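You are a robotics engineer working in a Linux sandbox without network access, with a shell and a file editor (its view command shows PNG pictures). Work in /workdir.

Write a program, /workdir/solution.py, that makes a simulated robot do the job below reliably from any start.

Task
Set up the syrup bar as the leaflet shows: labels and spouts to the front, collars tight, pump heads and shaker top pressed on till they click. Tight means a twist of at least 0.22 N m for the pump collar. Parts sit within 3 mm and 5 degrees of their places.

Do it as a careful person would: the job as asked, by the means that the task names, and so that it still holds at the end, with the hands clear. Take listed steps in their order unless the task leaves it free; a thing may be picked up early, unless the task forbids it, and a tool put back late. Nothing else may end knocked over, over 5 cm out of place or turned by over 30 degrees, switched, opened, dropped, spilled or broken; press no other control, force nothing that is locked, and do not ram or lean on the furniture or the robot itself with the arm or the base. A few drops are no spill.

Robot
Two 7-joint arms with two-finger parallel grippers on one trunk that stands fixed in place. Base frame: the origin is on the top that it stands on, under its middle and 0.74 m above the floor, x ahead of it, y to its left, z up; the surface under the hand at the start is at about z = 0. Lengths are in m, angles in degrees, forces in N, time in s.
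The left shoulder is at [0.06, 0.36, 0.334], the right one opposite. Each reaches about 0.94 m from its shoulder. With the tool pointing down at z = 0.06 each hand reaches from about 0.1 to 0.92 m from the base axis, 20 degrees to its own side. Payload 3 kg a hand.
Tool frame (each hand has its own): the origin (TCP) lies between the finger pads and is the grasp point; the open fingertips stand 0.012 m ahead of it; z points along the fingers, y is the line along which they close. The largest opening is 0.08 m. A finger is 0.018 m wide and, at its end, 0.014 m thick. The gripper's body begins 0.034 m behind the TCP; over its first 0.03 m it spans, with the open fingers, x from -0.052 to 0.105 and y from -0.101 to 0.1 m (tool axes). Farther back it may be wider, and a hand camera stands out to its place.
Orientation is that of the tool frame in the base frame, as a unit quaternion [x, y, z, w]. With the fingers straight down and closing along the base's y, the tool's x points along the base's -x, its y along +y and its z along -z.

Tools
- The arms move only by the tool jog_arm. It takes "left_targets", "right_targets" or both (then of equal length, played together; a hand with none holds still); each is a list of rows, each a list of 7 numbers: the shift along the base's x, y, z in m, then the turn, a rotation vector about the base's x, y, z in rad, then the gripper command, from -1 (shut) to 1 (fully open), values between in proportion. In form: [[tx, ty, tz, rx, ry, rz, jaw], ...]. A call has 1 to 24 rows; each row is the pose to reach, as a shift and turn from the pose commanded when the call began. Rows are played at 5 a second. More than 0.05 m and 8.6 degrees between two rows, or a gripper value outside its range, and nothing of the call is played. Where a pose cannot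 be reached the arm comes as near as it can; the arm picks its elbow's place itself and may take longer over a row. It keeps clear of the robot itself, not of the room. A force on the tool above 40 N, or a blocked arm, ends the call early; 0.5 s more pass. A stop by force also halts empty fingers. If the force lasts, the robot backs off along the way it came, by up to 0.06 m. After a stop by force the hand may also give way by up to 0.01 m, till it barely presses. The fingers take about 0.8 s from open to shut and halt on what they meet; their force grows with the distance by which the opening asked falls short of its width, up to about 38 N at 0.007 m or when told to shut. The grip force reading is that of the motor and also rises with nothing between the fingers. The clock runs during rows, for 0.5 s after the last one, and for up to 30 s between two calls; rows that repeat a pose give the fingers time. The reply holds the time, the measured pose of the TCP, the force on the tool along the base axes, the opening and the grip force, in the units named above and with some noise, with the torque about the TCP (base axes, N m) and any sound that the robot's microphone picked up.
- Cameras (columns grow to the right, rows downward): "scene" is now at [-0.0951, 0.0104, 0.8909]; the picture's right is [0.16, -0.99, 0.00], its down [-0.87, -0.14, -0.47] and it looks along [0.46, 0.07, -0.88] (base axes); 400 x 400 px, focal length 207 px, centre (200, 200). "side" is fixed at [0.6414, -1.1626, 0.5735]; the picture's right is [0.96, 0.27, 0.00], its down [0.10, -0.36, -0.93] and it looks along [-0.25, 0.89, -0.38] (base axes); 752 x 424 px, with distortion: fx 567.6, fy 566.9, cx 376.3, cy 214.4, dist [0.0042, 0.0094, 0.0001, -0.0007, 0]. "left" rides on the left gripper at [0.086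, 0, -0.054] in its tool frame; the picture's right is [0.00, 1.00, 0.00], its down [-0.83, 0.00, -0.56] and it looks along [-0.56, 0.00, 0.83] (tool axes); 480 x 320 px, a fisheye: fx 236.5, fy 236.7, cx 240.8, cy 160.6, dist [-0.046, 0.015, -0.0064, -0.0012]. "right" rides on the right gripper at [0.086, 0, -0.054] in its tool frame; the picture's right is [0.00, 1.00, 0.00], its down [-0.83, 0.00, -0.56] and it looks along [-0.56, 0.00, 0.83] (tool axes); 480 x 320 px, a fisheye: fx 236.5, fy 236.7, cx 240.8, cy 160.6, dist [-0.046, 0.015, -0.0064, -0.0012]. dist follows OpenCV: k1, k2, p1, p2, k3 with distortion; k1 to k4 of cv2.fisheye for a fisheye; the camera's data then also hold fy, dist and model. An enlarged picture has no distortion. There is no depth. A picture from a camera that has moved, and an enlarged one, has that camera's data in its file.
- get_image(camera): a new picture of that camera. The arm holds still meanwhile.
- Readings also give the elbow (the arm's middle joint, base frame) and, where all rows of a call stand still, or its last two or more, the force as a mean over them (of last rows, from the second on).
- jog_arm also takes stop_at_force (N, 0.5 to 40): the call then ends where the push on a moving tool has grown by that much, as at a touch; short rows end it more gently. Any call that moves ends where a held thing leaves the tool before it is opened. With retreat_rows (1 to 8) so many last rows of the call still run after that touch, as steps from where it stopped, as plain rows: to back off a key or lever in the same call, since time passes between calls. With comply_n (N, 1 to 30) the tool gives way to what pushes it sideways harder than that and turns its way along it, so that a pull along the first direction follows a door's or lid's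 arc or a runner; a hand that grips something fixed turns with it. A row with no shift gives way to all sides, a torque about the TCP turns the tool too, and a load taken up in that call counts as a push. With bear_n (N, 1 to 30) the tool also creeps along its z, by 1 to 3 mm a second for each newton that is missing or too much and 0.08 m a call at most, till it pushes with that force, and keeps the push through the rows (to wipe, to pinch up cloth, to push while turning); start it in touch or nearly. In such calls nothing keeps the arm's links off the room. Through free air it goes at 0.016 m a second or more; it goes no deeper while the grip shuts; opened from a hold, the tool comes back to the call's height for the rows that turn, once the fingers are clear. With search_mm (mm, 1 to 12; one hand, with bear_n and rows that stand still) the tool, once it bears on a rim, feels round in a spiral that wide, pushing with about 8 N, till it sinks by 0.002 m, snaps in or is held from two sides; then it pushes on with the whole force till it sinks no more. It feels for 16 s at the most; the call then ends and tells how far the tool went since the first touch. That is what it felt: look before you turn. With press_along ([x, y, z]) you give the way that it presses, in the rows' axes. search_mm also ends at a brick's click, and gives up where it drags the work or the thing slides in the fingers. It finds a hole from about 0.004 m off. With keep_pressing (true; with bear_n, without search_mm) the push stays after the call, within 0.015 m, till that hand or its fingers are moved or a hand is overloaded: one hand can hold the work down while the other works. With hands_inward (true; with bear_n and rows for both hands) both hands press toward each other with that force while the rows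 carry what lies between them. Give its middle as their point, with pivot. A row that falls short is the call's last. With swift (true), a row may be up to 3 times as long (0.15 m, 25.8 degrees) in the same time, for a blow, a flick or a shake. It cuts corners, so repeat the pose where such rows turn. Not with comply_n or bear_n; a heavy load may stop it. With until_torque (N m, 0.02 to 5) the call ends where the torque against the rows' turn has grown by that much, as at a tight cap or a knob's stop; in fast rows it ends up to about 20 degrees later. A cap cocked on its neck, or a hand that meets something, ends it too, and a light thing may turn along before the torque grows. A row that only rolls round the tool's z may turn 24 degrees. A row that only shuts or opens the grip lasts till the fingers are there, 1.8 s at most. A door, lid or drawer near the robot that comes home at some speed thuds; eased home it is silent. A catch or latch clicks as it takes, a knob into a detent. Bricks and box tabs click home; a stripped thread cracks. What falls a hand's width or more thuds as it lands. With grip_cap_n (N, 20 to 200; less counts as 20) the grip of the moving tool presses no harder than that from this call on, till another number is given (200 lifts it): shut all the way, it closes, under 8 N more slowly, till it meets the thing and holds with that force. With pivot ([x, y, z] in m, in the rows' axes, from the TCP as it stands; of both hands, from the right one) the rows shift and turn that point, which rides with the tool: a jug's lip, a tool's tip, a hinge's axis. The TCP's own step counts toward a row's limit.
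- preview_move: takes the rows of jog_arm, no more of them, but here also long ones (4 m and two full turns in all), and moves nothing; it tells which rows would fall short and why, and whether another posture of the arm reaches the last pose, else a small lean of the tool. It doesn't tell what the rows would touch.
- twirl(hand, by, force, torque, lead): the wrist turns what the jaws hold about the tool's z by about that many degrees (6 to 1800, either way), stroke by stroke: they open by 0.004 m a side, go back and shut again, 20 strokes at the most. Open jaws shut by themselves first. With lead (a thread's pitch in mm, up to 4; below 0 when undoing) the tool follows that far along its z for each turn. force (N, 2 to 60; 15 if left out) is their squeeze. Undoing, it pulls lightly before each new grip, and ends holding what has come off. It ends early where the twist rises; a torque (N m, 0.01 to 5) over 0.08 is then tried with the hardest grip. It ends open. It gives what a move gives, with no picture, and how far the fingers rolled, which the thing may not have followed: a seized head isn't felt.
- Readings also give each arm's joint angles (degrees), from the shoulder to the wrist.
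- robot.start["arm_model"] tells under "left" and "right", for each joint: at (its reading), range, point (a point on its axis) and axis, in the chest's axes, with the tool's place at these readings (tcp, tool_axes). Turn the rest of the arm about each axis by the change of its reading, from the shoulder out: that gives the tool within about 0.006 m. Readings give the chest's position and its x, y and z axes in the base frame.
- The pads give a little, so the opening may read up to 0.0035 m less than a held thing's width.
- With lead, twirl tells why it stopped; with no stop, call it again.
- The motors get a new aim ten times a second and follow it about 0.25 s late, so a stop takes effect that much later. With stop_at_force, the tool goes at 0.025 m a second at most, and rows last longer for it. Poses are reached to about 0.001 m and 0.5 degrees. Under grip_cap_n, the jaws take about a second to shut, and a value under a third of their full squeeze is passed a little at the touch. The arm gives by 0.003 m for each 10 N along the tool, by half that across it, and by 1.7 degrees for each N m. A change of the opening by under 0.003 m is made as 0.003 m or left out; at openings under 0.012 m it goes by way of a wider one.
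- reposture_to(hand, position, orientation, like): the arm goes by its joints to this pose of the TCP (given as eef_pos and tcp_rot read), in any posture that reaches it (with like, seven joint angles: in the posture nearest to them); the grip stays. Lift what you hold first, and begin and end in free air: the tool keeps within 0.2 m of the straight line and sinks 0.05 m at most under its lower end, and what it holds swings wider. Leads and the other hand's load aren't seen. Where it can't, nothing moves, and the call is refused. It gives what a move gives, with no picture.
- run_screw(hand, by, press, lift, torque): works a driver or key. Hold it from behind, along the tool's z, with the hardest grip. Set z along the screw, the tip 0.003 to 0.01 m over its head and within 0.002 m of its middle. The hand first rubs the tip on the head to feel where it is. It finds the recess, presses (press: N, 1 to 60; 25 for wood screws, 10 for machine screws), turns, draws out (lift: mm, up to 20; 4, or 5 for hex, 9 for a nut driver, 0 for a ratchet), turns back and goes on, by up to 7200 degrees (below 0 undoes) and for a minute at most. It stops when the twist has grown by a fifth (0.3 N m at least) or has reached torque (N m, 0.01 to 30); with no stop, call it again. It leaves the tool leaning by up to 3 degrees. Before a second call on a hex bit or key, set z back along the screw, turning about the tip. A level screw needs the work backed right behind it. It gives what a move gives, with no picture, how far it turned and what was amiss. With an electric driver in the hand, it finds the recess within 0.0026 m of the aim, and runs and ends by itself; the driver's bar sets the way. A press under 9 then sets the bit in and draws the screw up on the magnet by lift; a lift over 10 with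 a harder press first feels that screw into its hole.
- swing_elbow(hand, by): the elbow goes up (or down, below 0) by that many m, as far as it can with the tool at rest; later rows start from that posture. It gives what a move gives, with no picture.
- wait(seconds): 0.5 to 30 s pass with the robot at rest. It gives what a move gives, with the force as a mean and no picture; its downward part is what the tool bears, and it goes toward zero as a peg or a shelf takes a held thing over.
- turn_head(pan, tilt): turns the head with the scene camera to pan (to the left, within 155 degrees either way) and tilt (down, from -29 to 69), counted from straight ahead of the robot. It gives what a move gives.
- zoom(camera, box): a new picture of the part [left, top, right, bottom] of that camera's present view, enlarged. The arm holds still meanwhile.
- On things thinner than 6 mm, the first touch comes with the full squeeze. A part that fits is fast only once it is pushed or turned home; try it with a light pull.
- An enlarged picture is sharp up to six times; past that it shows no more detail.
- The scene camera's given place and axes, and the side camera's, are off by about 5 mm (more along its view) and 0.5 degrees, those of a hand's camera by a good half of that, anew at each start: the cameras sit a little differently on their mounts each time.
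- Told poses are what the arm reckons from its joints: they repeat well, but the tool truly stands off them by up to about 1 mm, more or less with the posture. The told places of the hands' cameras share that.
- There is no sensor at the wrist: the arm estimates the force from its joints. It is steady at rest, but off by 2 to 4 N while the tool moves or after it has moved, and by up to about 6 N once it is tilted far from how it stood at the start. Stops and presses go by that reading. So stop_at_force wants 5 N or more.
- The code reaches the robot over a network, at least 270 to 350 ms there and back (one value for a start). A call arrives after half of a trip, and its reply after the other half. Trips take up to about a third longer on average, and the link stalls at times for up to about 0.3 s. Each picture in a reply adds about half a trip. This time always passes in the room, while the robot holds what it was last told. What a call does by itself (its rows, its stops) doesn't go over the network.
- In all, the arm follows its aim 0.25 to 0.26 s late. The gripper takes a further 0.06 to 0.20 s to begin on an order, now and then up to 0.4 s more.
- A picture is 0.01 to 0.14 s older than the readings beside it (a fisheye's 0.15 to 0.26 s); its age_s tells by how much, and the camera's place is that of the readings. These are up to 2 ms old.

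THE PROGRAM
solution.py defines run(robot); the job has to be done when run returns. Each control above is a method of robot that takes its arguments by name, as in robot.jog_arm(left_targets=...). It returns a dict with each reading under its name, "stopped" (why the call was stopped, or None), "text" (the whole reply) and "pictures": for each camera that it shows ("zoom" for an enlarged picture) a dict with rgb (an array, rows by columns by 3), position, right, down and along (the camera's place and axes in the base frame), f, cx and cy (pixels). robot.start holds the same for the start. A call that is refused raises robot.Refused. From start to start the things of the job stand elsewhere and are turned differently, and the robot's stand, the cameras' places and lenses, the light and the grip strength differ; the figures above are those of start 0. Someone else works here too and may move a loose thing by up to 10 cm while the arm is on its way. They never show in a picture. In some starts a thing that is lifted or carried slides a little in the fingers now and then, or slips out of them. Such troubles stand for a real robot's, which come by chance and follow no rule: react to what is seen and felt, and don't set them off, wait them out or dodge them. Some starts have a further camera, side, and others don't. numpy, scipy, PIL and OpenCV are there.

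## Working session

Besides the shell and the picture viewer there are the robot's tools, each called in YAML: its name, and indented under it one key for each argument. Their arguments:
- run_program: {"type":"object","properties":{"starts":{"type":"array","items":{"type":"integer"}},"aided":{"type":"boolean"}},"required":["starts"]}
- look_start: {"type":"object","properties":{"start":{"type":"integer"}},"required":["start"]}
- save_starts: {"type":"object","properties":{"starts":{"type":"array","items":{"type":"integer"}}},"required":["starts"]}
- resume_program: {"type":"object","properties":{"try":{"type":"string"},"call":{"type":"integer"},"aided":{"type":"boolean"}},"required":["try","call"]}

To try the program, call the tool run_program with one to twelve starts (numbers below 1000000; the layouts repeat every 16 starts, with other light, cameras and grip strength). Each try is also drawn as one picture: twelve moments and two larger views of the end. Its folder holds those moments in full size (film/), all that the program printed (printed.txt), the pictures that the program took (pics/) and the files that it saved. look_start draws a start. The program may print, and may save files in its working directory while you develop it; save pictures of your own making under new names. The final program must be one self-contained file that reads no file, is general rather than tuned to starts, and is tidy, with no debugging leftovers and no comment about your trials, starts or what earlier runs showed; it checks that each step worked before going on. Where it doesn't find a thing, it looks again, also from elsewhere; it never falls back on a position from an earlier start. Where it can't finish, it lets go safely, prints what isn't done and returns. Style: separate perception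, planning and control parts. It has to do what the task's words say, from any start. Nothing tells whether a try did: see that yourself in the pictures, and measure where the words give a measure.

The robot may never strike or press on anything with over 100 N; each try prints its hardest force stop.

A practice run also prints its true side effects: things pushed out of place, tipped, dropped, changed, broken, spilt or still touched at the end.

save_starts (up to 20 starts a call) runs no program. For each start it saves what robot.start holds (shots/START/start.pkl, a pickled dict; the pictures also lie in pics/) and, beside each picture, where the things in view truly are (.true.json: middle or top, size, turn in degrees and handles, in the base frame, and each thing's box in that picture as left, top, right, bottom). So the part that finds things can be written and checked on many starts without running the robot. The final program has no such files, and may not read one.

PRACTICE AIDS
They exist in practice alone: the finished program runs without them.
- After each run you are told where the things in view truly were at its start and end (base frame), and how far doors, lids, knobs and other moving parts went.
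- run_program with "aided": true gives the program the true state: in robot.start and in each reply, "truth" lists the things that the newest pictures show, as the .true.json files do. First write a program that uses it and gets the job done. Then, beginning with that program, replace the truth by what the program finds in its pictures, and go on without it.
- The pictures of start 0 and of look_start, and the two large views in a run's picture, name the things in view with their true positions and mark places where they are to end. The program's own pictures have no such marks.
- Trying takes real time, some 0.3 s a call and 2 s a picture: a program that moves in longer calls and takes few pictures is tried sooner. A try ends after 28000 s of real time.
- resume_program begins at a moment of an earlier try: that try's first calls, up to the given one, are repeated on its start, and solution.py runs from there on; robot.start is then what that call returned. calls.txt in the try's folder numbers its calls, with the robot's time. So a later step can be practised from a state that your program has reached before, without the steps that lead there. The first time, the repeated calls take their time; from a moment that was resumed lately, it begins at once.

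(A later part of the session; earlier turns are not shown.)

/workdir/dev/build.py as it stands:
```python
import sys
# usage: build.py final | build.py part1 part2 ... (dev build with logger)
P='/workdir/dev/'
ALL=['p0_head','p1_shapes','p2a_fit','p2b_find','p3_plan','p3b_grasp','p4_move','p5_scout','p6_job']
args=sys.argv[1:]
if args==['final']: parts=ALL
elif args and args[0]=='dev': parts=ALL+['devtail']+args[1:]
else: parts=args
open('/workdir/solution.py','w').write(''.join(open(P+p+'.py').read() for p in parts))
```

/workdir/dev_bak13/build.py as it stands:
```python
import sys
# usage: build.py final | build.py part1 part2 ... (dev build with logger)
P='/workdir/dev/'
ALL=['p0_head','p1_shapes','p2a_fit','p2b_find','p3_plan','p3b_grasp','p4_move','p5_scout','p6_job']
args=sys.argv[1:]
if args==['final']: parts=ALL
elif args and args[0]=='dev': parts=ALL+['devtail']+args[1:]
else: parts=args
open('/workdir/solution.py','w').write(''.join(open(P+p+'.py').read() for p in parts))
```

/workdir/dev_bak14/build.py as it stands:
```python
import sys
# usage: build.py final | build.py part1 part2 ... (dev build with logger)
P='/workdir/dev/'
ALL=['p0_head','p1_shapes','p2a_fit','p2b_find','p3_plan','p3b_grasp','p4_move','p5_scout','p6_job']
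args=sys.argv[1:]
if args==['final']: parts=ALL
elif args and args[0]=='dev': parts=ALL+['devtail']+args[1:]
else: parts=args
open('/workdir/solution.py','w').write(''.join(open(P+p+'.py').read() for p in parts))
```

```bash
cd /workdir && cat dev/p6_job.py
```

```text
# ======================================================================================================
# Control, part 3: handling the parts
# ======================================================================================================

THREAD_TRAVEL, THREAD_DEGREES, COLLAR_TORQUE = 0.0065, 730, 0.4
PRESSES = (22, 33)


class Hands:
    """The skills. `retreats` holds for each hand the pose in free air that it goes back to when a step fails."""

    def __init__(self, body, room, planner, mover, scout):
        self.body, self.room, self.planner, self.mover, self.scout = body, room, planner, mover, scout
        self.loads, self.retreats = mover.loads, {}

    def straddle(self, load, picks):
        """Brings the open jaws round the thing. Returns the hand. The reach counts as failed till a grasp follows."""
        body, thing, hand, planned = self.body, load.thing, picks[0].hand, load.thing.pose
        if thing.shape is TROUGH:
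            self.scout.look_at(thing, [hand])
        reach = self.mover.go(picks)
        body.grip(hand, load.hold.opening)

        def grasp():
            if load.hold.round:
                return shifted(reach.path[1], thing.pose[:3, 3] - planned[:3, 3])
            return thing.pose @ inverse(planned) @ reach.path[1]

        self.scout.inspect(hand, thing)
        if np.linalg.norm(rotation_between(grasp(), reach.path[1])) > 25 * DEG:
            raise Trouble(f"the {thing.shape.name} is turned another way")
        self.retreats[hand] = backed(grasp(), STANDOFF)
        self.planner.failed.append(reach)
        body.glide(hand, backed(grasp(), STANDOFF - 0.02))
        body.glide(hand, grasp(), stop_at_force=10)
        self.scout.inspect(hand, thing, 0.003, 2 * DEG)
        if thing.shape is TROUGH:
            self.scout.check_ends(thing)
        body.settle(hand, grasp(), 0.0006)
        if np.linalg.norm(body.tool(hand)[:3, 3] - grasp()[:3, 3]) > 0.003:
            raise Trouble(f"the hand does not get near enough to the {thing.shape.name}")
        return hand

    def grasp(self, hand, load):
        thing = load.thing
        held = load.held if any(load.hold.skews) else inverse(self.body.tool(hand)) @ thing.pose
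        spin = yaw_of(inverse(held) @ load.held)
        held = held @ upright(0, 0, 0, spin - wrap(spin, thing.shape.symmetry or 1e-6))
        self.body.grip(hand, 0.0)
        if not load.hold.fits(self.body.width(hand)):
            self.body.grip(hand, load.hold.opening)
            raise self.scout.missing(thing) if thing.fell else Trouble(f"the jaws did not close on the {thing.shape.name}")
        jolted = thing.shape is TROUGH or load.hold is not HOLDS[thing.shape.kind]
        self.loads[hand] = replace(load, held=held, source=self.body.tool(hand) @ held, jolted=jolted)
        thing.carrier, thing.fell = None, isinstance(thing.shape, Fallen)

    def pick(self, load, picks):
        """Takes the thing and lifts it. Returns the hand."""
        hand = self.straddle(load, picks)
        self.grasp(hand, load)
        self.planner.failed.pop()
        self.retreats[hand] = raised(self.body.aims[hand], load.hold.lift)
        self.body.glide(hand, self.retreats[hand], 0.015)
        del self.retreats[hand]
        self.check_hold(hand)
        return hand

    def holds(self, hand):
        return self.loads[hand].hold.fits(self.body.width(hand))

    def check_hold(self, hand):
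        if not self.holds(hand):
            raise Trouble(f"the {self.loads[hand].thing.shape.name} slipped in the fingers")

    def seating(self, hand, target):
        """The tool pose that puts the held part at the target; a round one may keep its turn."""
        load = self.loads[hand]
        if load.hold.round:
            target = pose(target[:3, 3], turn("z", yaw_of(self.body.tool(hand) @ load.held @ inverse(target))) @ target[:3, :3])
        return target @ load.grip

    def carry(self, hand, targets, height):
        """Takes the held part to this height above one of the targets, and returns that one."""
        reach = self.mover.go(self.planner.placings(hand, self.loads[hand], targets, height))
        self.retreats[hand] = reach.path[0]
        self.check_hold(hand)
        return reach.path[1] @ self.loads[hand].held

    def bring(self, hand, site):
        """Brings the held part to just above its site. Returns the tool pose that seats it."""
        self.carry(hand, site.targets, site.looks[0])
        if site.base.shape is not STAND:
            self.scout.look_past_load(hand, site.base.thing)
        for height, lower in zip(site.looks, site.looks[1:] + (site.entry + 0.003,)):
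            self.scout.inspect_load(hand, site)
            seated = self.seating(hand, site.pose)
            self.body.glide(hand, raised(seated, height))
            self.retreats[hand] = raised(seated, site.looks[0])
            self.body.glide(hand, raised(seated, lower), stop_at_force=8)
        self.body.settle(hand, raised(seated, lower), 0.0004, 0.2 * DEG if site.shape is TROUGH else 0.6 * DEG)
        return seated

    def above(self, hand, T):
        return self.body.tool(hand)[2, 3] - T[2, 3]

    def push(self, hand, seated, force):
        self.body.push_down(hand, self.above(hand, seated), force)
        self.check_hold(hand)

    def clicked(self):
        return self.body.heard("snap", "click")

    def lower(self, hand, seated, rest, caught):
        """Lowers the held part into a hole or onto a pin as far as a light push takes it. A trough that stays with
        one side on the rim of its bed makes the hand lean."""
        self.body.sounds.clear()
        self.push(hand, seated, 7)
        if self.above(hand, seated) > rest + 0.0015:
            self.push(hand, seated, 11)
        if self.above(hand, seated) > caught and not self.clicked():
            self.body.feel_for_hole(hand)
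        shape, lean = self.loads[hand].thing.shape, np.linalg.norm(rotation_between(seated, self.body.tool(hand))[:2])
        if self.above(hand, seated) > caught and not self.clicked() or shape is TROUGH and lean > 3 * DEG:
            raise Trouble(f"the {shape.name} does not go in")

    def press(self, hand, site, seated):
        """Presses the held part down on its site. Returns whether it clicked."""
        for force in PRESSES:
            if not self.clicked():
                self.push(hand, seated, force)
        if not self.clicked() and self.above(hand, seated) > site.rest / 2:
            raise Trouble(f"the {site.shape.name} does not go home")
        return self.clicked()

    def press_by_fingertips(self, site):
        """Presses once more on the part that sits at the site. Returns whether it clicked."""
        body, lid = self.body, site.pose[:3, 3] + (site.shape.points[:, 2].max() + 0.012) * UP
        paths = [[tool_pose(lid + height * UP, heading) for height in (STANDOFF, 0.0)] for heading in SPINS]
        reach = self.mover.go(cheapest_first(reach for hand in HANDS for reach in self.planner.reaches(hand, paths, 0.0, self.room.pile(site.base.thing))))
        hand, self.retreats[reach.hand] = reach.hand, reach.path[0]
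        body.grip(hand, 0.002)
        body.move(hand, raised(reach.path[1], site.entry + 0.003), stop_at_force=8)
        body.sounds.clear()
        for force in PRESSES:
            if not self.clicked():
                body.push_down(hand, self.above(hand, reach.path[1]), force)
        self.withdraw(hand)
        body.grip(hand, 0.06)
        return self.clicked()

    def screw(self, hand, site):
        """Turns the collar between the open jaws down its thread. Returns whether it became tight. One that jams long
        before the thread's end is turned back and started anew."""
        body, lowest, turned = self.body, site.pose[2, 3] + 0.0205, 0
        for _ in range(5):
            to_go = THREAD_TRAVEL * np.clip(1 - turned / THREAD_DEGREES, 0, 1)
            body.move(hand, raised(body.aims[hand], lowest + to_go + 0.0015 - body.tool(hand)[2, 3]), stop_at_force=8)
            reply = body.twirl(hand, by=900, force=35, torque=COLLAR_TORQUE, lead=float(max(0.2, 400 * (to_go + 0.0015))))
            turned += abs(reply["fingers rolled"])
            if "torque asked for" in (reply["stopped"] or ""):
                if turned > 0.7 * THREAD_DEGREES:
                    return True
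                body.twirl(hand, by=-float(turned + 90), force=45, torque=2 * COLLAR_TORQUE, lead=-1000 * THREAD_TRAVEL * 360 / THREAD_DEGREES)
                turned = 0
        return False

    def straighten(self, hand, site):
        """Turns the head between the open jaws on its pump till its spout points to the front."""
        head = site.thing
        for _ in range(3):
            self.scout.inspect(hand, head, 0.003, 15 * DEG)
            if abs(site.twist(head)) < 2.5 * DEG:
                return
            turned = head.pose @ upright(0, 0, 0, site.twist(head))
            self.body.grip(hand, 0.0)
            self.body.move(hand, turned @ inverse(head.pose) @ self.body.aims[hand])
            self.body.grip(hand, HOLDS[HEAD].opening)
            head.pose = turned

    def let_go(self, hand):
        load = self.loads[hand]
        thing, T = load.thing, self.body.tool(hand) @ load.held
        self.body.grip(hand, load.hold.opening)
        self.loads[hand], self.retreats[hand] = None, backed(self.body.tool(hand), STANDOFF)
        if thing.fell and lean_of(T) > 45 * DEG:
            thing.shape, T = thing.shape.righted, T @ thing.shape.rest
        thing.pose = upright(*T[:3, 3], yaw_of(T))

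    def withdraw(self, hand):
        self.body.glide(hand, backed(self.body.aims[hand], STANDOFF))
        del self.retreats[hand]

    def put_by(self, hand, targets=()):
        """Sets the held part down at one of these poses, or else at any free spot or where it came from."""
        load = self.loads[hand]
        thing, height = load.thing, load.hold.lift
        target = self.carry(hand, targets or sum(self.planner.rests(thing), []) + [load.source], height)
        with suppress(Trouble):
            self.scout.inspect_load(hand)
        seated = self.seating(hand, target)
        self.body.glide(hand, raised(seated, height))
        self.body.move(hand, raised(seated, 0.03 if thing.shape.kind is PUMP else 0.012), stop_at_force=8)
        if thing.fell and thing.shape.kind is not PUMP:
            self.body.move(hand, seated, 0.002, stop_at_force=7)
        else:
            self.lower(hand, seated, 0.02, 0.02)
        self.let_go(hand)
        thing.put_by, thing.carrier = True, self.room.all(RACK)[0] if thing.shape is PUMP else None
        thing.pose[2, 3] = RACKED_Z if thing.carrier else 0.0 if thing.fell else target[2, 3]
        self.withdraw(hand)

    def note_fall(self, hand):
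        """Takes the hand's part for lost, somewhere below the hand. A pump that falls over its hole drops back into it."""
        load, self.loads[hand] = self.loads[hand], None
        thing = load.thing
        thing.pose, thing.fell = upright(*self.body.tool(hand)[:2, 3]), True
        if thing.shape is PUMP and apart(thing.pose, load.source) < 0.01:
            thing.pose, thing.carrier = load.source, self.room.all(RACK)[0]
        else:
            self.room.lose(thing)

    def recover(self):
        """After a failed step: notes what has fallen, and brings the hands back into free air. A part that has slid so far
        that the jaws hold it at another width is to be put by."""
        for hand, load in self.loads.items():
            if load:
                self.body.grip(hand, 0.0)
            if load and self.body.width(hand) < load.hold.width / 2:
                self.note_fall(hand)
            elif load:
                load.jolted = True
                if not self.holds(hand):
                    load.hold, load.tries, load.thing.fell = replace(load.hold, width=self.body.width(hand)), 0, True
            if hand in self.retreats:
                self.body.move(hand, self.retreats.pop(hand))

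    def give_up(self):
        """Sets down what is still held, on a free spot or else on what lies below, and parks the arms."""
        with suppress(Trouble):
            self.recover()
        for hand in filter(self.loads.get, HANDS):
            with suppress(Trouble):
                self.put_by(hand)
            with suppress(Trouble):
                if self.loads[hand]:
                    self.body.move(hand, raised(self.body.aims[hand], -self.body.tool(hand)[2, 3]), stop_at_force=7)
                    self.let_go(hand)
                    self.withdraw(hand)
        with suppress(Trouble):
            self.mover.park_both()


# ======================================================================================================
# Control, part 4: the job
# ======================================================================================================

ATTEMPTS, EASY = 10, 8.5


class Job:
    def __init__(self, robot):
        self.body, self.room = Body(robot), Room()
        self.planner = Planner(self.body, self.room)
        self.mover = Mover(self.body, self.planner)
        self.scout = Scout(self.body, self.room, self.planner, self.mover)
        self.hands = Hands(self.body, self.room, self.planner, self.mover, self.scout)
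        self.sites = []

    def tidy(self, site):
        """Finds what is lost, and stands up what has fallen over."""
        for kind in [thing.shape.kind for thing in self.room.lost if not thing.carrier]:
            self.scout.find(kind)
        for thing in [thing for thing in self.room.things if thing.shape.kind in FALLEN]:
            for turns in range(6):
                if thing.fell and not thing.carrier:
                    self.scout.identify(thing)
                if isinstance(thing.shape, Fallen) and not (turns < 5 and (self.relay(thing, np.inf) or self.make_way(thing, site))):
                    raise Trouble(f"the {thing.shape.name} has fallen and can't be stood up")

    def loose(self, site):
        """The parts that could go to the site, the nearest first."""
        self.tidy(site)
        if all(thing.placed for thing in self.room.all(site.shape)):
            self.scout.find(RACK if site.shape is PUMP else site.shape)
        return sorted((thing for thing in self.room.all(site.shape) if not thing.placed), key=lambda thing: apart(thing.pose, site.pose))

    def fetch(self, site):
        """Picks up a part for the site, by way of a free spot where no one grip serves well. Returns the hand."""
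        holds = [HOLDS[site.shape]] + (MAKESHIFTS[TROUGH] if site.shape is TROUGH else [])
        for limit in (EASY, 1.5 * EASY, np.inf, np.inf):
            things = self.loose(site)
            if site.shape in FLASKS:
                self.scout.read_label(things[0])
            for thing in things:
                plan = self.planner.transfer(thing, holds, site.targets, site.looks[0], limit)
                if plan:
                    return self.hands.pick(*plan)
            fresh = [thing for thing in things if not thing.put_by and thing.shape is not PUMP]
            if not any(self.relay(thing, limit) for thing in fresh) and limit == np.inf and not self.make_way(things[0], site):
                self.relay(things[0], limit)
        raise Trouble(f"the {site.shape.name} is out of reach")

    def relay(self, thing, limit, shunned=()):
        """Takes the thing to a free spot, well away from the solids `shunned`. Returns whether there is a way to do so that
        costs less than `limit`."""
        holds = [HOLDS[thing.shape]] + MAKESHIFTS.get(thing.shape, [])
        for targets in self.planner.rests(thing, shunned) if self.planner.within_reach(thing, holds) else ():
            plan = self.planner.transfer(thing, holds, targets, holds[0].lift, limit + 1)
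            if plan:
                self.hands.put_by(self.hands.pick(replace(plan[0], tries=0), plan[1]), targets)
                return True
        return False

    def make_way(self, part, site):
        """Puts by the loose thing that is most in the way of taking the part to its site. Returns whether there was one."""
        wanted = moved(part.shape.bulk, part.pose) + moved(part.shape.bulk, site.pose)
        gaps = {thing: distances(wanted, thing.pose[:3, 3]).min() for thing in self.room.things
                if thing.shape in HOLDS and not thing.carrier and thing is not part}
        near = sorted((thing for thing in gaps if gaps[thing] < ELBOW_ROOM), key=lambda thing: gaps[thing] - thing.shape.points[:, 2].max())
        return any(self.relay(thing, np.inf, wanted) for thing in near)

    def take(self, site):
        """Returns a hand that holds a part for the site. One that has had its tries is put by, and the stand is measured anew."""
        for hand, load in self.hands.loads.items():
            if load and load.tries:
                return hand
            if load:
                self.hands.put_by(hand)
                if site.base.shape is STAND:
                    self.scout.look_at(site.stand, [hand])
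        return self.fetch(site)

    def mount(self, site):
        """Puts a part into the site and makes it fast."""
        hands, hand = self.hands, self.take(site)
        thing = hands.loads[hand].thing
        hands.loads[hand].tries -= 1
        seated = hands.bring(hand, site)
        hands.lower(hand, seated, site.rest, site.caught)
        site.fast = site.shape in (HEAD, TOP) and hands.press(hand, site, seated)
        hands.let_go(hand)
        thing.pose = upright(*site.pose[:3, 3], yaw_of(thing.pose))
        if site.shape not in (COLLAR, HEAD, TOP):
            hands.withdraw(hand)
            self.check(hand, site, thing)
            site.take(thing)
            site.done = True
            return
        site.take(thing)
        if site.shape is COLLAR:
            site.done = hands.screw(hand, site)
        elif site.shape is HEAD:
            hands.straighten(hand, site)
        hands.withdraw(hand)

    def review(self, site):
        """Looks at a head or a top from above. Presses it again if it has not clicked, and turns a head right."""
        thing, site.done = site.thing, False
        site.fast = site.fast or self.hands.press_by_fingertips(site)
        for _ in range(3):
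            self.scout.look_at(thing)
            site.done = site.fast and (site.shape is TOP or abs(site.twist(thing)) < 3.5 * DEG)
            if site.done or not site.fast:
                return
            plan = self.planner.transfer(thing, [HOLDS[HEAD]], site.targets, site.looks[0])
            if not plan:
                raise Trouble("the pump head is out of reach")
            hand = self.hands.straddle(*plan)
            self.hands.straighten(hand, site)
            self.hands.withdraw(hand)

    def check(self, hand, site, thing):
        """Looks whether a part that has been set in stands right; if not, it stays a loose part."""
        try:
            self.scout.inspect(hand, thing, 0.008)
        except Missing:
            self.scout.look_at(thing)
        if thing.shape in FLASKS:
            self.scout.read_label(thing, by_sight=True)
        turned = thing.shape in FLASKS and abs(site.twist(thing)) > 4.5 * DEG
        if turned or apart(thing.pose, site.pose) > 0.005:
            raise Trouble(f"the {thing.shape.name} does not stand right")

    def miss(self, thing, site):
        """Takes a thing that was not seen for moved, along with its pile. What is on the stand gets a second look
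        first, and then a part just set on is taken to have fallen off."""
        if thing.bottom.shape is STAND and self.scout.misses(thing.shape, thing.pose) < 2:
            return
        if thing is site.thing and not site.fast:
            site.vacate()
        if thing.fell:
            thing.carrier = None
        for hand in filter(self.hands.loads.get, HANDS):
            self.hands.put_by(hand)
        self.room.lose(thing.bottom)

    def fill(self, site):
        """Tries till the site has its part, getting over what goes wrong on the way."""
        last = None
        for _ in range(ATTEMPTS):
            try:
                self.hands.recover()
                if isinstance(last, Missing):
                    self.miss(last.thing, site)
                if not site.thing:
                    self.mount(site)
                if site.shape in (HEAD, TOP):
                    self.review(site)
                return
            except Trouble as trouble:
                print(f"{site.name}: {trouble}")
                last = trouble
        raise Trouble(f"the {site.name} could not be fitted")

    def explore(self):
        for _ in range(3):
            try:
                self.sites = leaflet_steps(self.scout.explore())
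                return
            except Trouble as trouble:
                print(f"looking round: {trouble}")
        raise Trouble("the table could not be surveyed")


def run(robot):
    job = Job(robot)
    try:
        job.explore()
        for site in job.sites + [site for site in job.sites if site.shape is HEAD]:
            job.fill(site)
        job.mover.park_both()
    except Trouble as trouble:
        print(f"Stopped: {trouble}.")
        job.hands.give_up()
    undone = [site.name for site in job.sites or leaflet_steps(None) if not site.done]
    print(f"Not done, or not confirmed: {', '.join(undone)}." if undone else "The syrup bar is set up.")
```

```bash
cd /workdir && cat dev/p5_scout.py
```

```text
# ======================================================================================================
# Control, part 2: getting about, and looking for things
# ======================================================================================================

INVENTORY = {STAND: 1, RACK: 1, **{flask: 1 for flask in FLASKS}, SHAKER: 1, TROUGH: 1, COLLAR: 4, HEAD: 4, TOP: 1, PUMP: 4}
SURE, LIKELY, DOUBTFUL, PRINTED = 0.75, 0.55, 0.42, 0.17
GLIMPSE, FULL_VIEW = 180, 250
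LEAST_SUPPORT = {SHAKER: 0.28, FALLEN[SHAKER][0]: 0.3, LYING_PUMP: 0.55}


class NoWay(Trouble):
    """The arm can't be brought to where it is wanted."""


class Missing(Trouble):
    def __init__(self, thing):
        super().__init__(f"the {thing.shape.name} is not where it was")
        self.thing = thing


class Mover:
    """Takes the hands about the room, with what they carry."""

    def __init__(self, body, planner):
        self.body, self.planner = body, planner
        self.loads = {hand: None for hand in HANDS}

    def space(self, hand):
        other = self.body.posture(OTHER[hand])
        if self.loads[hand]:
            return self.planner.carrying(hand, other, self.loads[hand])
        return self.planner.space(hand, other, opening=self.body.width(hand))

    def steer(self, hand, goal, slack):
        """Takes the tool by rows along the line that a move of the joints to the goal would give it, provided that the
        joints end within `slack` of that goal."""
        arm, start = self.body.arms[hand], self.body.posture(hand)
        steps = np.linspace(0, 1, int(np.abs(goal - start).max() / (20 * DEG)) + 2)[:, None]
        poses = arm.tool(start + steps * (goal - start))
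        return (np.abs(arm.follow(start[None], poses)[0][-1, 0] - goal).max() < slack and self.space(hand).allows(start, poses)
                and all(self.body.move(hand, T) for T in poses[1:]))

    def travel(self, hand, goal):
        """Returns whether the tool got to where the posture has it. A move that the robot refuses is made by rows or in part."""
        for _ in range(6):
            way = [] if self.body.is_at(hand, goal) else self.space(hand).way(self.body.posture(hand), goal)
            if way is None:
                return False
            refused = next((q for q in way if not self.body.reposture(hand, q)), None)
            if refused is None:
                return True
            start = self.body.posture(hand)
            if self.steer(hand, refused, np.inf if refused is way[-1] else 35 * DEG):
                if refused is way[-1]:
                    return True
            elif not any(self.body.reposture(hand, start + share * (refused - start)) for share in (0.5, 0.25, 0.12)):
                return False
        return False

    def park(self, hand):
        if not any(self.travel(hand, posture) for posture in self.planner.parks(hand)):
            raise Trouble(f"there is no way to park the {hand} arm")

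    def park_both(self):
        for hand in sorted(HANDS, key=lambda hand: self.body.tool(hand)[2, 3]):
            self.park(hand)

    def go(self, reaches):
        """Goes to the start of the first of these reaches that there is a way to, and returns it."""
        for reach in reaches[:8]:
            hand = reach.hand
            self.planner.failed.append(reach)
            if self.travel(OTHER[hand], reach.park) and self.travel(hand, reach.posture):
                if self.body.is_at(hand, reach.posture) or reach.space.allows(self.body.posture(hand), reach.path):
                    return self.planner.failed.pop()
        raise NoWay("there is no way to get there")


class Scout:
    """Finds the things, and keeps their poses in the room up to date."""

    def __init__(self, body, room, planner, mover):
        self.body, self.room, self.planner, self.mover = body, room, planner, mover
        self.cameras = Cameras(body, room)
        self.doubts, self.faint, self.vacant, self.stand_seen_by = [], [], [], {}
        self.ground = lattice(np.arange(0.04, 0.72, 0.03), np.arange(-0.8, 0.82, 0.03), [0.01])
        self.unseen = np.ones(len(self.ground), bool)
        extent = body.arms["left"].balls(np.array([body.posture("left"), PARKS["left"][0]]), ARM_BALLS)[..., 1] + ARM_BALLS[:, 4]
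        room.area[1, 1] = extent.max() + 0.03

    def explore(self):
        """Learns the room and the cameras' mounts, and finds all parts. Returns the stand."""
        body, room = self.body, self.room
        room.unknown_height = 0.27
        self.mover.park_both()
        stand = self.find_stand()
        room.unknown_height = 0.17
        for hand in HANDS:
            self.calibrate_hand(hand, stand)
        self.mover.park_both()
        picture = self.cameras.overview()
        picture.blockers = body.shadow("scene")
        seen = locate(STAND, stand.pose, picture, 0.025, 1 * DEG, UNCALIBRATED)
        self.cameras.mounts["scene"] = calibrate(STAND, [picture], [seen.pose], known=stand.pose)[1]
        room.things = [stand]
        self.find_furniture(picture)
        picture.blockers += room.blockers()
        self.take_stock(picture, room.area)
        self.search(INVENTORY)
        self.trust_faint()
        room.unknown_height = 0.0
        return stand

    def find_furniture(self, picture):
        self.room.area = table_edges(picture, table_colour(picture, np.array([[0.1, 0.5], [-0.45, 0.4]])))
        self.room.things.append(Thing(LEAFLET, spot_leaflet(picture, self.room.area).pose))

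    def find_stand(self):
        for pan, tilt in ((0, 62), (15, 56), (-15, 56)):
            self.body.call("turn_head", pan=pan, tilt=tilt)
            picture, self.room.things = self.cameras.overview(), []
            self.find_furniture(picture)
            for score, T in spot(STAND, picture, self.room.area, 1, self.room.bulk(), UNCALIBRATED):
                if score > DOUBTFUL:
                    return self.room.add(STAND, upright(*T[:2, 3], 0, yaw_of(T)))
        raise Trouble("the stand is not to be seen")

    def calibrate_hand(self, hand, stand):
        """Learns a hand camera's mount from two opposite views of the stand, between which only the wrist turns."""
        above, axis = stand.pose[:3, 3] + 0.2 * UP, yaw_of(stand.pose)
        paths = [[tool_pose(above, first + way * angle) for angle in (0, np.pi / 2, np.pi)]
                 for first in axis + np.radians([0, 180, 20, 160, 200, 340]) for way in (1, -1)]
        path = self.mover.go(self.planner.reaches(hand, paths)).path
        pictures, fits = [], []
        for turns in ([], path[1:]):
            for T in turns:
                self.body.glide(hand, T)
            pictures.append(self.cameras.closeup(hand, apply(self.body.tool(hand), [[-0.06, 0, 0.18]]), 0.125, [stand]))
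            guesses = [stand.pose] if fits or hand != HANDS[0] else [stand.pose, stand.pose @ upright(0, 0, 0, np.pi)]
            fits.append(max((locate(STAND, T, pictures[-1], 0.024, 1.5 * DEG, UNCALIBRATED) for T in guesses), key=lambda fit: fit.support))
            stand.pose = upright(*fits[-1].pose[:2, 3], 0, yaw_of(fits[-1].pose))
        stand.pose, self.cameras.mounts[hand] = calibrate(STAND, pictures, [fit.pose for fit in fits])
        self.stand_seen_by[hand] = stand.pose

    def lacking(self, shape):
        return INVENTORY[shape.kind] - len(self.room.all(shape.kind))

    def misses(self, shape, T):
        """How often a close look has failed to show such a thing at this place."""
        return sum(shape.kind is other.kind and apart(T, place) < 0.01 for other, place in self.vacant)

    def missing(self, thing):
        self.vacant.append((thing.shape, thing.pose))
        return Missing(thing)

    def is_ruled_out(self, shape, T, picture):
        """A sighting from afar, or of a fallen part, does not count where a close look has shown that no such thing is there."""
        return self.misses(shape, T) > (0 if picture.camera == "scene" else 1 if isinstance(shape, Fallen) else np.inf)

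    def sightings(self, kind, picture, area):
        """The best (score, shape, pose) for the lacking things of a kind, which may lie any way up if one of them fell."""
        fell, count = any(thing.fell and thing.shape.kind is kind for thing in self.room.lost), self.lacking(kind)
        shapes = [shape for shape in [kind] + FALLEN.get(kind, []) * fell if shape in PAINTS]
        found = [(score, shape, T) for shape in shapes for score, T in spot(shape, picture, area, count, self.room.bulk())[:count + 1]]
        return sorted(found, key=lambda sighting: -sighting[0])

    def take_stock(self, picture, area):
        """Adds the things that are still lacking and that the picture shows in and about the area."""
        around = np.clip(area + [-0.06, 0.06], *self.room.area.T[..., None])
        for kind in filter(self.lacking, INVENTORY):
            for score, shape, T in self.sightings(kind, picture, around):
                if not self.room.has_room_for(shape, T) or self.is_ruled_out(shape, T, picture):
                    continue
                if score > (SURE if shape is kind or picture.camera == "scene" else LIKELY) and self.lacking(kind):
                    self.room.add(shape, upright(*T[:2, 3], 0, yaw_of(T))).signs = label_signs(T, picture) if shape in FLASKS else {}
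                    picture.blockers += moved(shape.opaque, T)
                    continue
                if score > DOUBTFUL and (picture.camera == "scene" or apart(T, upright(*area.mean(1))) > 0.07):
                    self.doubts.append((score, shape, T))
                if score > LIKELY and picture.camera != "scene":
                    self.faint.append((score, shape, T))
        inside = ((self.ground[:, :2] > area[:, 0]) & (self.ground[:, :2] < area[:, 1])).all(1)
        self.unseen &= ~(inside & picture.shows(picture.project(self.ground), 20) & ~hidden(self.ground, picture.eye, picture.blockers, -0.012))

    def trust_faint(self):
        """Where a whole search has shown a thing nowhere for sure, takes its best sighting from close by."""
        for _, shape, T in sorted(self.faint, key=lambda sighting: -sighting[0]):
            if self.lacking(shape) and self.room.has_room_for(shape, T) and not self.misses(shape, T):
                self.room.add(shape, upright(*T[:2, 3], 0, yaw_of(T)))
        self.faint = []

    def lookout(self):
        """The next point worth a close look: a doubtful sighting, else the middle of the largest patch not yet seen."""
        self.doubts = sorted((doubt for doubt in self.doubts if self.lacking(doubt[1])), key=lambda doubt: doubt[0])
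        if self.doubts:
            return self.doubts.pop()[2][:3, 3] + 0.02 * UP
        left = self.room.area[1, 1]
        bases = [cylinder(0.085, (0, 0.3), *arm.base[:2, 3]) for arm in self.body.arms.values()] + HEAD_POST[:1]
        points = self.ground[self.unseen & (np.abs(self.ground[:, 1] - left + 0.65) < 0.6) & (distances(self.room.bulk() + bases, self.ground).min(1) > 0.015)]
        if not len(points):
            return None
        worth = np.exp(-(np.linalg.norm(points[:, :2] - (0.25, left - 0.65), axis=1) / 0.45) ** 2)
        return points[((np.linalg.norm(points[:, None] - points, axis=-1) < 0.09) @ worth).argmax()]

    def search(self, shapes, looks=18):
        """Looks about with the hand cameras till none of these shapes is lacking, or nothing is left to look at."""
        for _ in range(looks):
            point = self.lookout() if any(map(self.lacking, shapes)) else None
            if point is None:
                return
            self.unseen &= np.linalg.norm(self.ground - point, axis=1) > 0.035
            with suppress(NoWay):
                self.look_round(self.mover.go(self.planner.views(point, SPINS, 0.3)).hand, point)

    def find(self, shape):
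        """Looks for a lacking thing: first round the place where it was lost, then all over the table."""
        room, self.faint = self.room, []
        solids = shape.bulk + [solid for thing in room.lost for solid in moved(thing.shape.bulk, thing.pose)]
        room.unknown_height = max(solid.frame[2, 3] + solid.half[2] for solid in solids) + 0.01
        for thing in room.lost:
            self.doubts.append((1.0, thing.shape, thing.pose))
            self.unseen |= np.linalg.norm(self.ground[:, :2] - thing.pose[:2, 3], axis=1) < 0.13
        try:
            self.search([shape], 2)
            for _ in range(2):
                if self.lacking(shape):
                    self.mover.park_both()
                    self.take_stock(self.cameras.overview(), room.area)
                    self.search([shape], 10)
                    self.trust_faint()
                    self.unseen |= bool(self.lacking(shape))
        finally:
            room.unknown_height = 0.0
        if self.lacking(shape):
            for thing in room.lost:
                thing.fell = len(room.pile(thing.bottom)) == 1
            raise Trouble(f"a {shape.name} is not to be found")

    def look_round(self, hand, point, reach=0.12):
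        area = np.column_stack([point[:2] - reach, np.minimum(point[:2] + reach, self.room.area[:, 1])])
        self.take_stock(self.cameras.closeup(hand, point[None], reach + 0.02), area)

    def looks_of(self, thing):
        """The shape that a thing shows: a pump's collar counts as a part of it."""
        return COLLARED_PUMP if thing.shape is PUMP and len(self.room.pile(thing)) > 1 else thing.shape

    def expected_pose(self, thing, hand):
        """Where a hand's camera should see the thing. The arms may disagree by as much as a wall of the stand is thick."""
        own = self.stand_seen_by.get(hand, thing.pose) if thing.shape is STAND else thing.pose
        return own if apart(own, thing.pose) < 0.005 else thing.pose

    def measure(self, thing, picture, radius, swing):
        """Updates the thing's pose from the picture. One that was found again where it seemed missing may show less clearly.
        A glimpse of the stand corrects its pose by a little at most, and only a full view is remembered."""
        shape, expected = self.looks_of(thing), self.expected_pose(thing, picture.camera)
        fit = relocate(shape, expected, picture, radius, swing)
        least = LEAST_SUPPORT.get(shape, 0.4) * (1 if thing.fell else max(0.6, 0.8 ** self.misses(shape, thing.pose)))
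        if fit.support < least or len(fit.sure) < 40:
            raise self.missing(thing)
        measured = upright(*fit.pose[:2, 3], thing.pose[2, 3], yaw_of(fit.pose))
        if shape is STAND and fit.sure.sum() > FULL_VIEW:
            self.stand_seen_by[picture.camera] = measured
        elif shape is STAND and fit.sure.sum() < GLIMPSE and apart(measured, expected) > 0.0015:
            measured = expected
        self.room.move(thing, measured)
        if shape in FLASKS:
            for quarter, sign in label_signs(measured, picture).items():
                thing.signs[quarter] = max(sign, thing.signs.get(quarter, 0))

    def inspect(self, hand, thing, radius=0.012, swing=6 * DEG):
        """Measures a thing in a close-up of its own."""
        poses = turned_poses([thing.pose]) if thing.shape is HEAD else [thing.pose]
        points = np.vstack([apply(T, thing.shape.points) for T in poses])
        self.measure(thing, self.cameras.closeup(hand, points, radius + 0.004, [thing]), radius, swing)

    def check_ends(self, trough):
        """Looks with the head's camera whether the trough has been moved along its length: a hand at its wall sees neither end."""
        fit = locate(TROUGH, trough.pose, self.cameras.overview([trough]), 0.004)
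        ends = fit.sure[np.abs(fit.across @ trough.pose[:3, 0]) > 0.7]
        if len(ends) > 15 and ends.mean() < 0.36 and not self.misses(TROUGH, trough.pose):
            raise self.missing(trough)

    def inspect_load(self, hand, site=None):
        """Measures how the hand holds its part, and in the same picture where the base of its site stands."""
        tool, load = self.body.tool(hand), self.mover.loads[hand]
        thing = load.thing
        points, shown = apply(tool @ load.held, thing.shape.points), [thing]
        if site:
            base = site.base.thing
            there = apply(base.pose, base.shape.points)
            points = np.vstack([points, there[np.linalg.norm(there - site.pose[:3, 3], axis=1) < (0.06 if base.shape is PUMP else 0.16)]])
            shown += self.room.pile(base) if base.shape is PUMP else [base]
        picture = self.cameras.closeup(hand, points, 0.008, shown)
        fit = locate_in_hand(thing.shape, tool @ load.held, tool, picture, load.jolted)
        if fit.support < 0.25:
            raise Trouble(f"the {thing.shape.name} is not seen in the hand")
        thing.pose, load.held = fit.pose, inverse(tool) @ fit.pose
        if site:
            picture.blockers += moved(thing.shape.bulk + thing.shape.opaque, thing.pose)
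            self.measure(base, picture, 0.005, 1 * DEG if base.shape is STAND else 4 * DEG)

    def look_past_load(self, hand, base):
        """Shifts the hand, where that is needed for its camera to see the base past the part that it holds."""
        tool, load = self.body.aims[hand], self.mover.loads[hand]
        side, space, lens = tool[:3, 1], self.mover.space(hand), self.cameras.lenses[hand]
        riding = self.body.hand_shadow(hand) + moved(load.thing.shape.opaque, tool @ load.held)
        shifts = [0 * side, 0.018 * side, -0.018 * side] + [distance * np.cross(side, UP) for distance in (0.02, 0.04, 0.06)]
        counts = np.zeros(len(shifts))
        for k, shift in enumerate(shifts):
            if k == 0 or space.allows(self.body.posture(hand), [shifted(tool, shift / 2), shifted(tool, shift)]):
                lens.pose = shifted(tool, shift) @ CAMERA_ON_TOOL
                lens.blockers = moved(riding, pose(shift)) + self.room.blockers([load.thing] + self.room.pile(base))
                counts[k] = len(Outline(self.looks_of(base), base.pose, lens).points)
        choice = np.argmax(counts >= 0.75 * counts.max())
        if choice:
            self.body.glide(hand, shifted(tool, shifts[choice]))

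    def look_at(self, thing, hands=HANDS):
        """Measures a thing from a view of its own: the trough from its side, where both its ends show."""
        headings = yaw_of(thing.pose) + np.radians([90, -90, 70, 110, -70, -110]) if thing.shape is TROUGH else SPINS
        point = apply(thing.pose, thing.shape.lid * UP)
        self.inspect(self.mover.go(self.planner.views(point, headings, 0.24, hands, [thing])).hand, thing, 0.022)

    def identify(self, thing):
        """Finds out how a part lies that fell. A view along it tells its ends apart."""
        kind = thing.shape.kind
        for _ in range(2):
            axis, point = yaw_of(thing.pose), apply(thing.pose, thing.shape.lid * UP)
            views = partial(self.planner.views, point, distance=0.22, without=[thing])
            hand = self.mover.go(views(axis + np.radians([0, 180, 25, 205, -25, 155])) or views(SPINS)).hand
            picture = self.cameras.closeup(hand, apply(thing.pose, thing.shape.points), 0.03, [thing])
            fits = [(0.03 * (shape is thing.shape and not yaw), shape, locate(shape, thing.pose @ upright(0, 0, 0, yaw), picture, 0.025, np.pi / 2))
                    for shape in [kind] + FALLEN[kind] for yaw in (0, np.pi) if yaw < shape.symmetry or not yaw]
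            _, thing.shape, fit = max(fits, key=lambda guess: guess[0] + guess[2].support)
            thing.pose = upright(*fit.pose[:2, 3], 0, yaw_of(fit.pose))
            self.measure(thing, picture, 0.002, 2 * DEG)
            thing.fell = thing.shape is not kind
            if not thing.fell or abs(wrap(yaw_of(thing.pose) - axis, np.pi)) < 30 * DEG:
                return

    def read_label(self, flask, by_sight=False):
        """Looks at a flask till the face with its label is known, and makes that face its front. Unless the label has to
        be known `by_sight`, three blank faces tell where it is."""
        for _ in range(7):
            unseen = [quarter for quarter in range(4) if quarter not in flask.signs]
            printed = [quarter for quarter, sign in flask.signs.items() if sign > PRINTED]
            if printed or len(unseen) == 1 and not by_sight:
                front = max(printed, key=flask.signs.get) if printed else unseen[0]
                flask.pose = flask.pose @ upright(0, 0, 0, front * np.pi / 2)
                flask.signs = {(quarter - front) % 4: sign for quarter, sign in flask.signs.items()}
                return
            if not unseen:
                flask.signs = {}
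                continue
            toward = [yaw_of(flask.pose) + (quarter + 1) * np.pi / 2 for quarter in unseen]
            point, views = flask.pose[:3, 3] + 0.06 * UP, []
            for wanted in (2, 1):
                headings = [h for h in yaw_of(flask.pose) + np.arange(8) * np.pi / 4 if (np.cos(h - np.array(toward)) > 0.5).sum() >= wanted]
                views += [replace(view, cost=view.cost - 2 * wanted) for view in self.planner.views(point, headings, 0.25, HANDS, [flask], (10 * DEG, 0.0, 25 * DEG))]
            self.inspect(self.mover.go(cheapest_first(views)).hand, flask)
        raise Trouble(f"the label of the {flask.shape.name} is not to be seen")
```

```bash
cd /workdir && cat dev/p0_head.py dev/p4_move.py; cat dev/smoke.py
```

```text
"""Sets up the syrup bar as its leaflet shows.

The file has four parts: the shapes of the things, perception (finding things and measuring their
poses in pictures), planning (arm postures and collision-free ways) and control (moves, skills and
the order of the job). Lengths are in metres and angles in radians unless a name says otherwise.
"""
from contextlib import suppress
from dataclasses import dataclass, field, replace
from functools import cached_property, partial

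import cv2
import numpy as np
from scipy import ndimage
from scipy.sparse import csr_matrix
from scipy.sparse.csgraph import dijkstra
from scipy.spatial import cKDTree
from scipy.spatial.transform import Rotation

HANDS = ("left", "right")
OTHER = {"left": "right", "right": "left"}
UP = np.array([0.0, 0.0, 1.0])
DEG = np.pi / 180


class Trouble(Exception):
    """A step did not go as it should."""


def pose(position=(0, 0, 0), rotation=None):
    T = np.eye(4)
    T[:3, 3] = position
    if rotation is not None:
        T[:3, :3] = rotation
    return T


def turn(axis, angle):
    return Rotation.from_euler(axis, angle).as_matrix()


def upright(x, y, z=0.0, yaw=0.0):
    return pose((x, y, z), turn("z", yaw))


def shifted(T, shift):
    return pose(T[:3, 3] + shift, T[:3, :3])


def raised(T, height):
    return shifted(T, height * UP)


def backed(T, distance):
    return shifted(T, -distance * T[:3, 2])


def inverse(T):
    return pose(-T[:3, :3].T @ T[:3, 3], T[:3, :3].T)


def apply(T, points):
    return np.asarray(points) @ T[:3, :3].T + T[:3, 3]


def yaw_of(T):
    return np.arctan2(T[1, 0] - T[0, 1], T[0, 0] + T[1, 1])


def lean_of(T):
    return np.arccos(np.clip(T[2, 2], -1, 1))


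def wrap(angle, period=2 * np.pi):
    return (angle + period / 2) % period - period / 2


def unit(v):
    return v / (np.linalg.norm(v, axis=-1, keepdims=True) + 1e-12)


def rotation_between(A, B):
    """The rotation vector, in base axes, that takes pose A's axes to pose B's."""
    return Rotation.from_matrix(B[:3, :3] @ A[:3, :3].T).as_rotvec()


def apart(A, B):
    return np.linalg.norm(A[:2, 3] - B[:2, 3])


def tool_pose(position, heading, tilt=0.0):
    """Fingers down, the hand camera looking toward `heading`; `tilt` leans the fingers that way too."""
    return pose(position, turn("z", heading) @ turn("y", np.pi - tilt))


@dataclass
class Solid:
    """A box, or with `radius` a box rounded in plan (an upright cylinder if it has no width)."""
    frame: np.ndarray
    half: tuple
    radius: float = 0.0

    def moved(self, T):
        return Solid(T @ self.frame, self.half, self.radius)


def box(x, y, z):
    bounds = np.array([x, y, z], float)
    return Solid(pose(bounds.mean(1)), tuple(np.diff(bounds)[:, 0] / 2))


def cylinder(radius, z, x=0.0, y=0.0):
    return Solid(pose((x, y, np.mean(z))), (0.0, 0.0, (z[1] - z[0]) / 2), radius)


def moved(solids, T):
    return [solid.moved(T) for solid in solids]


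def distances(solids, points):
    """Signed distances from points (..., 3) to each solid: (..., len(solids))."""
    frames = np.array([s.frame for s in solids], np.float32)
    axes = frames[:, :3, :3].transpose(1, 2, 0).reshape(3, -1)
    origins = np.einsum("sij,si->js", frames[:, :3, :3], frames[:, :3, 3])
    halves, radii = np.float32([s.half for s in solids]).T, np.float32([s.radius for s in solids])
    flat = np.asarray(points, np.float32).reshape(-1, 3)
    out = np.empty((len(flat), len(solids)), np.float32)
    for k in range(0, len(flat), 2000):
        x, y, z = np.moveaxis(np.abs((flat[k:k + 2000] @ axes).reshape(-1, 3, len(solids)) - origins) - halves, 1, 0)
        plan = np.hypot(np.maximum(x, 0), np.maximum(y, 0)) + np.minimum(np.maximum(x, y), 0) - radii
        out[k:k + 2000] = np.hypot(np.maximum(plan, 0), np.maximum(z, 0)) + np.minimum(np.maximum(plan, z), 0)
    return out.reshape(np.shape(points)[:-1] + (len(solids),))


# ======================================================================================================
# Control, part 1: moves and pictures
# ======================================================================================================

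GIVE = 0.0006


class Refusal(Trouble):
    """The robot would not make a move, and stands as it stood."""


class Body:
    """The arms and grippers, with their latest readings, the poses and openings last asked of them, and what was heard."""

    def __init__(self, robot):
        self.robot, self.readings = robot, robot.start
        self.arms = {hand: Arm(hand, robot.start["arm_model"][hand]) for hand in HANDS}
        self.jaws = {hand: 0.08 for hand in HANDS}
        self.aims = {hand: self.tool(hand) for hand in HANDS}
        self.sounds = []

    def call(self, name, **arguments):
        try:
            reply = getattr(self.robot, name)(**arguments)
        except self.robot.Refused as refusal:
            raise Refusal(f"{name} was refused: {refusal}") from None
        if "left_eef_pos" in reply:
            self.readings = reply
        self.sounds += [line for line in reply["text"].splitlines() if line.startswith("heard")]
        return reply

    def tool(self, hand):
        return pose(self.readings[hand + "_eef_pos"], Rotation.from_quat(self.readings[hand + "_tcp_rot"]).as_matrix())

    def posture(self, hand):
        return self.arms[hand].from_readings(self.readings[hand + "_joint angles"])

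    def is_at(self, hand, posture):
        return (np.abs(self.posture(hand) - posture).max() < 15 * DEG
                and np.abs(self.tool(hand) - self.arms[hand].tool(posture)).max() < 0.02)

    def width(self, hand):
        return self.readings[hand + "_width"]

    def jog(self, hand, steps, **options):
        """Plays rows of shifts and turns, with the jaws as they were last told."""
        rows = [[*map(float, step), self.jaws[hand] / 0.04 - 1] for step in steps]
        reply = self.call("jog_arm", **{hand + "_targets": rows}, **options)
        aim, last = self.aims[hand], np.array(rows[-1])
        aim = pose(aim[:3, 3] + last[:3], Rotation.from_rotvec(last[3:6]).as_matrix() @ aim[:3, :3])
        strayed = reply["stopped"] or "bear_n" in options or np.linalg.norm(aim[:3, 3] - self.tool(hand)[:3, 3]) > 0.003
        self.aims[hand] = self.tool(hand) if strayed else aim
        return reply

    def move(self, hand, T, stride=0.02, **options):
        """Goes straight to T in rows no longer than `stride`. Returns whether it got there unhindered."""
        aim = self.aims[hand]
        change = np.r_[T[:3, 3] - aim[:3, 3], rotation_between(aim, T)]
        count = min(24, int(max(np.linalg.norm(change[:3]) / stride, np.linalg.norm(change[3:]) / (7.7 * DEG))) + 1)
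        reply = self.jog(hand, np.arange(1, count + 1)[:, None] / count * change, **options)
        return not reply["stopped"] and np.linalg.norm(T[:3, 3] - self.tool(hand)[:3, 3]) < 0.008

    def glide(self, hand, T, stride=0.02, **options):
        """Goes straight to T through what ought to be free air."""
        if not self.move(hand, T, stride, **options):
            raise Trouble("the hand did not get through")

    def settle(self, hand, T, tolerance=0.0004, angle=0.5 * DEG):
        """Corrects what is left between the tool and T. The joints stick a little, so it goes by halves."""
        for _ in range(5):
            here = self.tool(hand)
            error = np.r_[T[:3, 3] - here[:3, 3], rotation_between(here, T)]
            if np.linalg.norm(error[:3] * [1, 1, 0.4]) < tolerance and np.linalg.norm(error[3:]) < angle:
                return
            self.jog(hand, [0.6 * error])

    def push_down(self, hand, travel, force):
        """Goes down slowly by `travel` and by what the arm then gives, or till it presses with the force."""
        self.move(hand, raised(self.aims[hand], -travel - 0.003 - GIVE * force), 0.002, stop_at_force=force)

    def feel_for_hole(self, hand, force=12):
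        self.jog(hand, np.zeros((3, 6)), bear_n=force, search_mm=4, press_along=[0, 0, -1])

    def twirl(self, hand, **arguments):
        reply = self.call("twirl", hand=hand, **arguments)
        self.aims[hand], self.jaws[hand] = self.tool(hand), self.width(hand)
        return reply

    def heard(self, *sounds):
        return any(sound in line for line in self.sounds for sound in sounds)

    def grip(self, hand, opening):
        self.jaws[hand] = opening
        self.jog(hand, np.zeros((1, 6)))

    def reposture(self, hand, q):
        """Moves the joints straight to the posture. Returns whether the robot made that move."""
        arm, T = self.arms[hand], self.arms[hand].tool(q)
        for _ in range(3):
            with suppress(Refusal):
                reply = self.call("reposture_to", hand=hand, position=T[:3, 3].tolist(), like=arm.to_readings(q).tolist(),
                                  orientation=Rotation.from_matrix(T[:3, :3]).as_quat().tolist())
                self.aims[hand] = self.tool(hand) if reply["stopped"] else T
                if reply["stopped"]:
                    raise Trouble(f"the arm stopped on its way: {reply['stopped']}")
                return True
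        return False

    def hand_shadow(self, hand):
        """Solids that stand for a hand's palm and fingers in the view of its own camera."""
        solids, inner = [box(span(0, 0.02), span(0, 0.1), (-0.1, -0.034))], self.width(hand) / 2
        for side in (-1, 1):
            solids += [box(span(0, 0.0095), sorted((side * inner, side * (inner + 0.016))), (-0.009, 0.012)),
                       box(span(0, 0.0115), sorted((side * (inner + 0.002), side * (inner + 0.027))), (-0.04, -0.009))]
        return moved(solids, self.tool(hand))

    def shadow(self, camera):
        """Solids that stand for the parts of the robot that may be in a camera's view."""
        arms = [solid for hand in HANDS for solid in arm_shadow(self.arms[hand], self.posture(hand), 5 if hand == camera else 8)]
        return HEAD_POST[:2] + arms + (self.hand_shadow(camera) if camera in HANDS else [])


class Cameras:
    """Takes pictures, with what is known of the cameras' mounts and of what stands in their view."""

    def __init__(self, body, room):
        self.body, self.room = body, room
        self.mounts = {camera: np.eye(4) for camera in (*HANDS, "scene")}
        self.lenses = {camera: Picture(body.readings["pictures"][camera], camera) for camera in self.mounts}

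    def picture(self, data, camera, without=()):
        return Picture(data, camera, self.mounts[camera], self.body.shadow(camera) + self.room.blockers(without))

    def zoom(self, camera, low, high):
        return self.body.call("zoom", camera=camera, box=[int(v) for v in (*low, *high)])["pictures"]["zoom"]

    def overview(self, without=()):
        """The whole table in one picture, put together from enlarged tiles of the scene camera's view."""
        lens = self.lenses["scene"]
        side, middle = int(min(0.47 * lens.focal[0], lens.size[0] / 4)), lens.size // 2
        tiles = [[self.zoom("scene", middle + side * np.array([i, j]), middle + side * np.array([i + 1, j + 1]))
                  for i in range(-2, 2)] for j in (-1, 0)]
        rgb = np.vstack([np.hstack([tile["rgb"] for tile in row]) for row in tiles])
        return self.picture({**tiles[0][0], "rgb": rgb}, "scene", without)

    def closeup(self, hand, points, margin, without=()):
        """An enlarged picture from a hand's camera that shows the points and a margin round them."""
        lens = self.lenses[hand]
        lens.pose = self.body.tool(hand) @ CAMERA_ON_TOOL @ self.mounts[hand]
        uv = lens.project(points)
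        pixels = margin * lens.focal[0] / np.linalg.norm(points - lens.eye, axis=1, keepdims=True)
        low, high = (np.clip(corner, (70, 5), lens.size - (70, 5)) for corner in ((uv - pixels).min(0), (uv + pixels).max(0)))
        spare = np.maximum(60 - (high - low), 0) / 2
        return self.picture(self.zoom(hand, np.maximum(low - spare, 0), np.minimum(high + spare, lens.size)), hand, without)
# offline smoke test of solution.py: a fake robot that refuses everything
import pickle,os,sys,tempfile
os.chdir(tempfile.mkdtemp()); g={}; exec(compile(open('/workdir/solution.py').read(),'solution.py','exec'),g)
class R:
    start=pickle.load(open('/workdir/shots/0/start.pkl','rb'))
    class Refused(Exception): pass
    def __getattr__(s,n):
        def f(**k): raise R.Refused('no')
        return f
g['run'](R())
if os.path.exists('log.txt'): print(open('log.txt').read()[-300:])
```

```bash
cd /workdir && python3 dev/build.py final && python3 dev/smoke.py && wc solution.py && awk 'length>150' solution.py | wc -l && awk '{ if (length>m) m=length } END {print m}' solution.py && grep -n ' $' solution.py | head; grep -n 'open(\|pickle\|truth\|import ' solution.py
```

```text
looking round: jog_arm was refused: no
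looking round: jog_arm was refused: no
looking round: jog_arm was refused: no
Stopped: the table could not be surveyed.
Not done, or not confirmed: drip trough, cake batter flask, chocolate flask, raspberry flask, mint flask, pump of the cake batter flask, pump of the chocolate flask, pump of the raspberry flask, pump of the mint flask, collar of the cake batter flask, collar of the chocolate flask, collar of the raspberry flask, collar of the mint flask, head of the cake batter flask, head of the chocolate flask, head of the raspberry flask, head of the mint flask, sprinkle shaker, shaker top.
  2502  15824 132235 solution.py
3
166
7:from contextlib import suppress
8:from dataclasses import dataclass, field, replace
9:from functools import cached_property, partial
11:import cv2
12:import numpy as np
13:from scipy import ndimage
14:from scipy.sparse import csr_matrix
15:from scipy.sparse.csgraph import dijkstra
16:from scipy.spatial import cKDTree
17:from scipy.spatial.transform import Rotation
```

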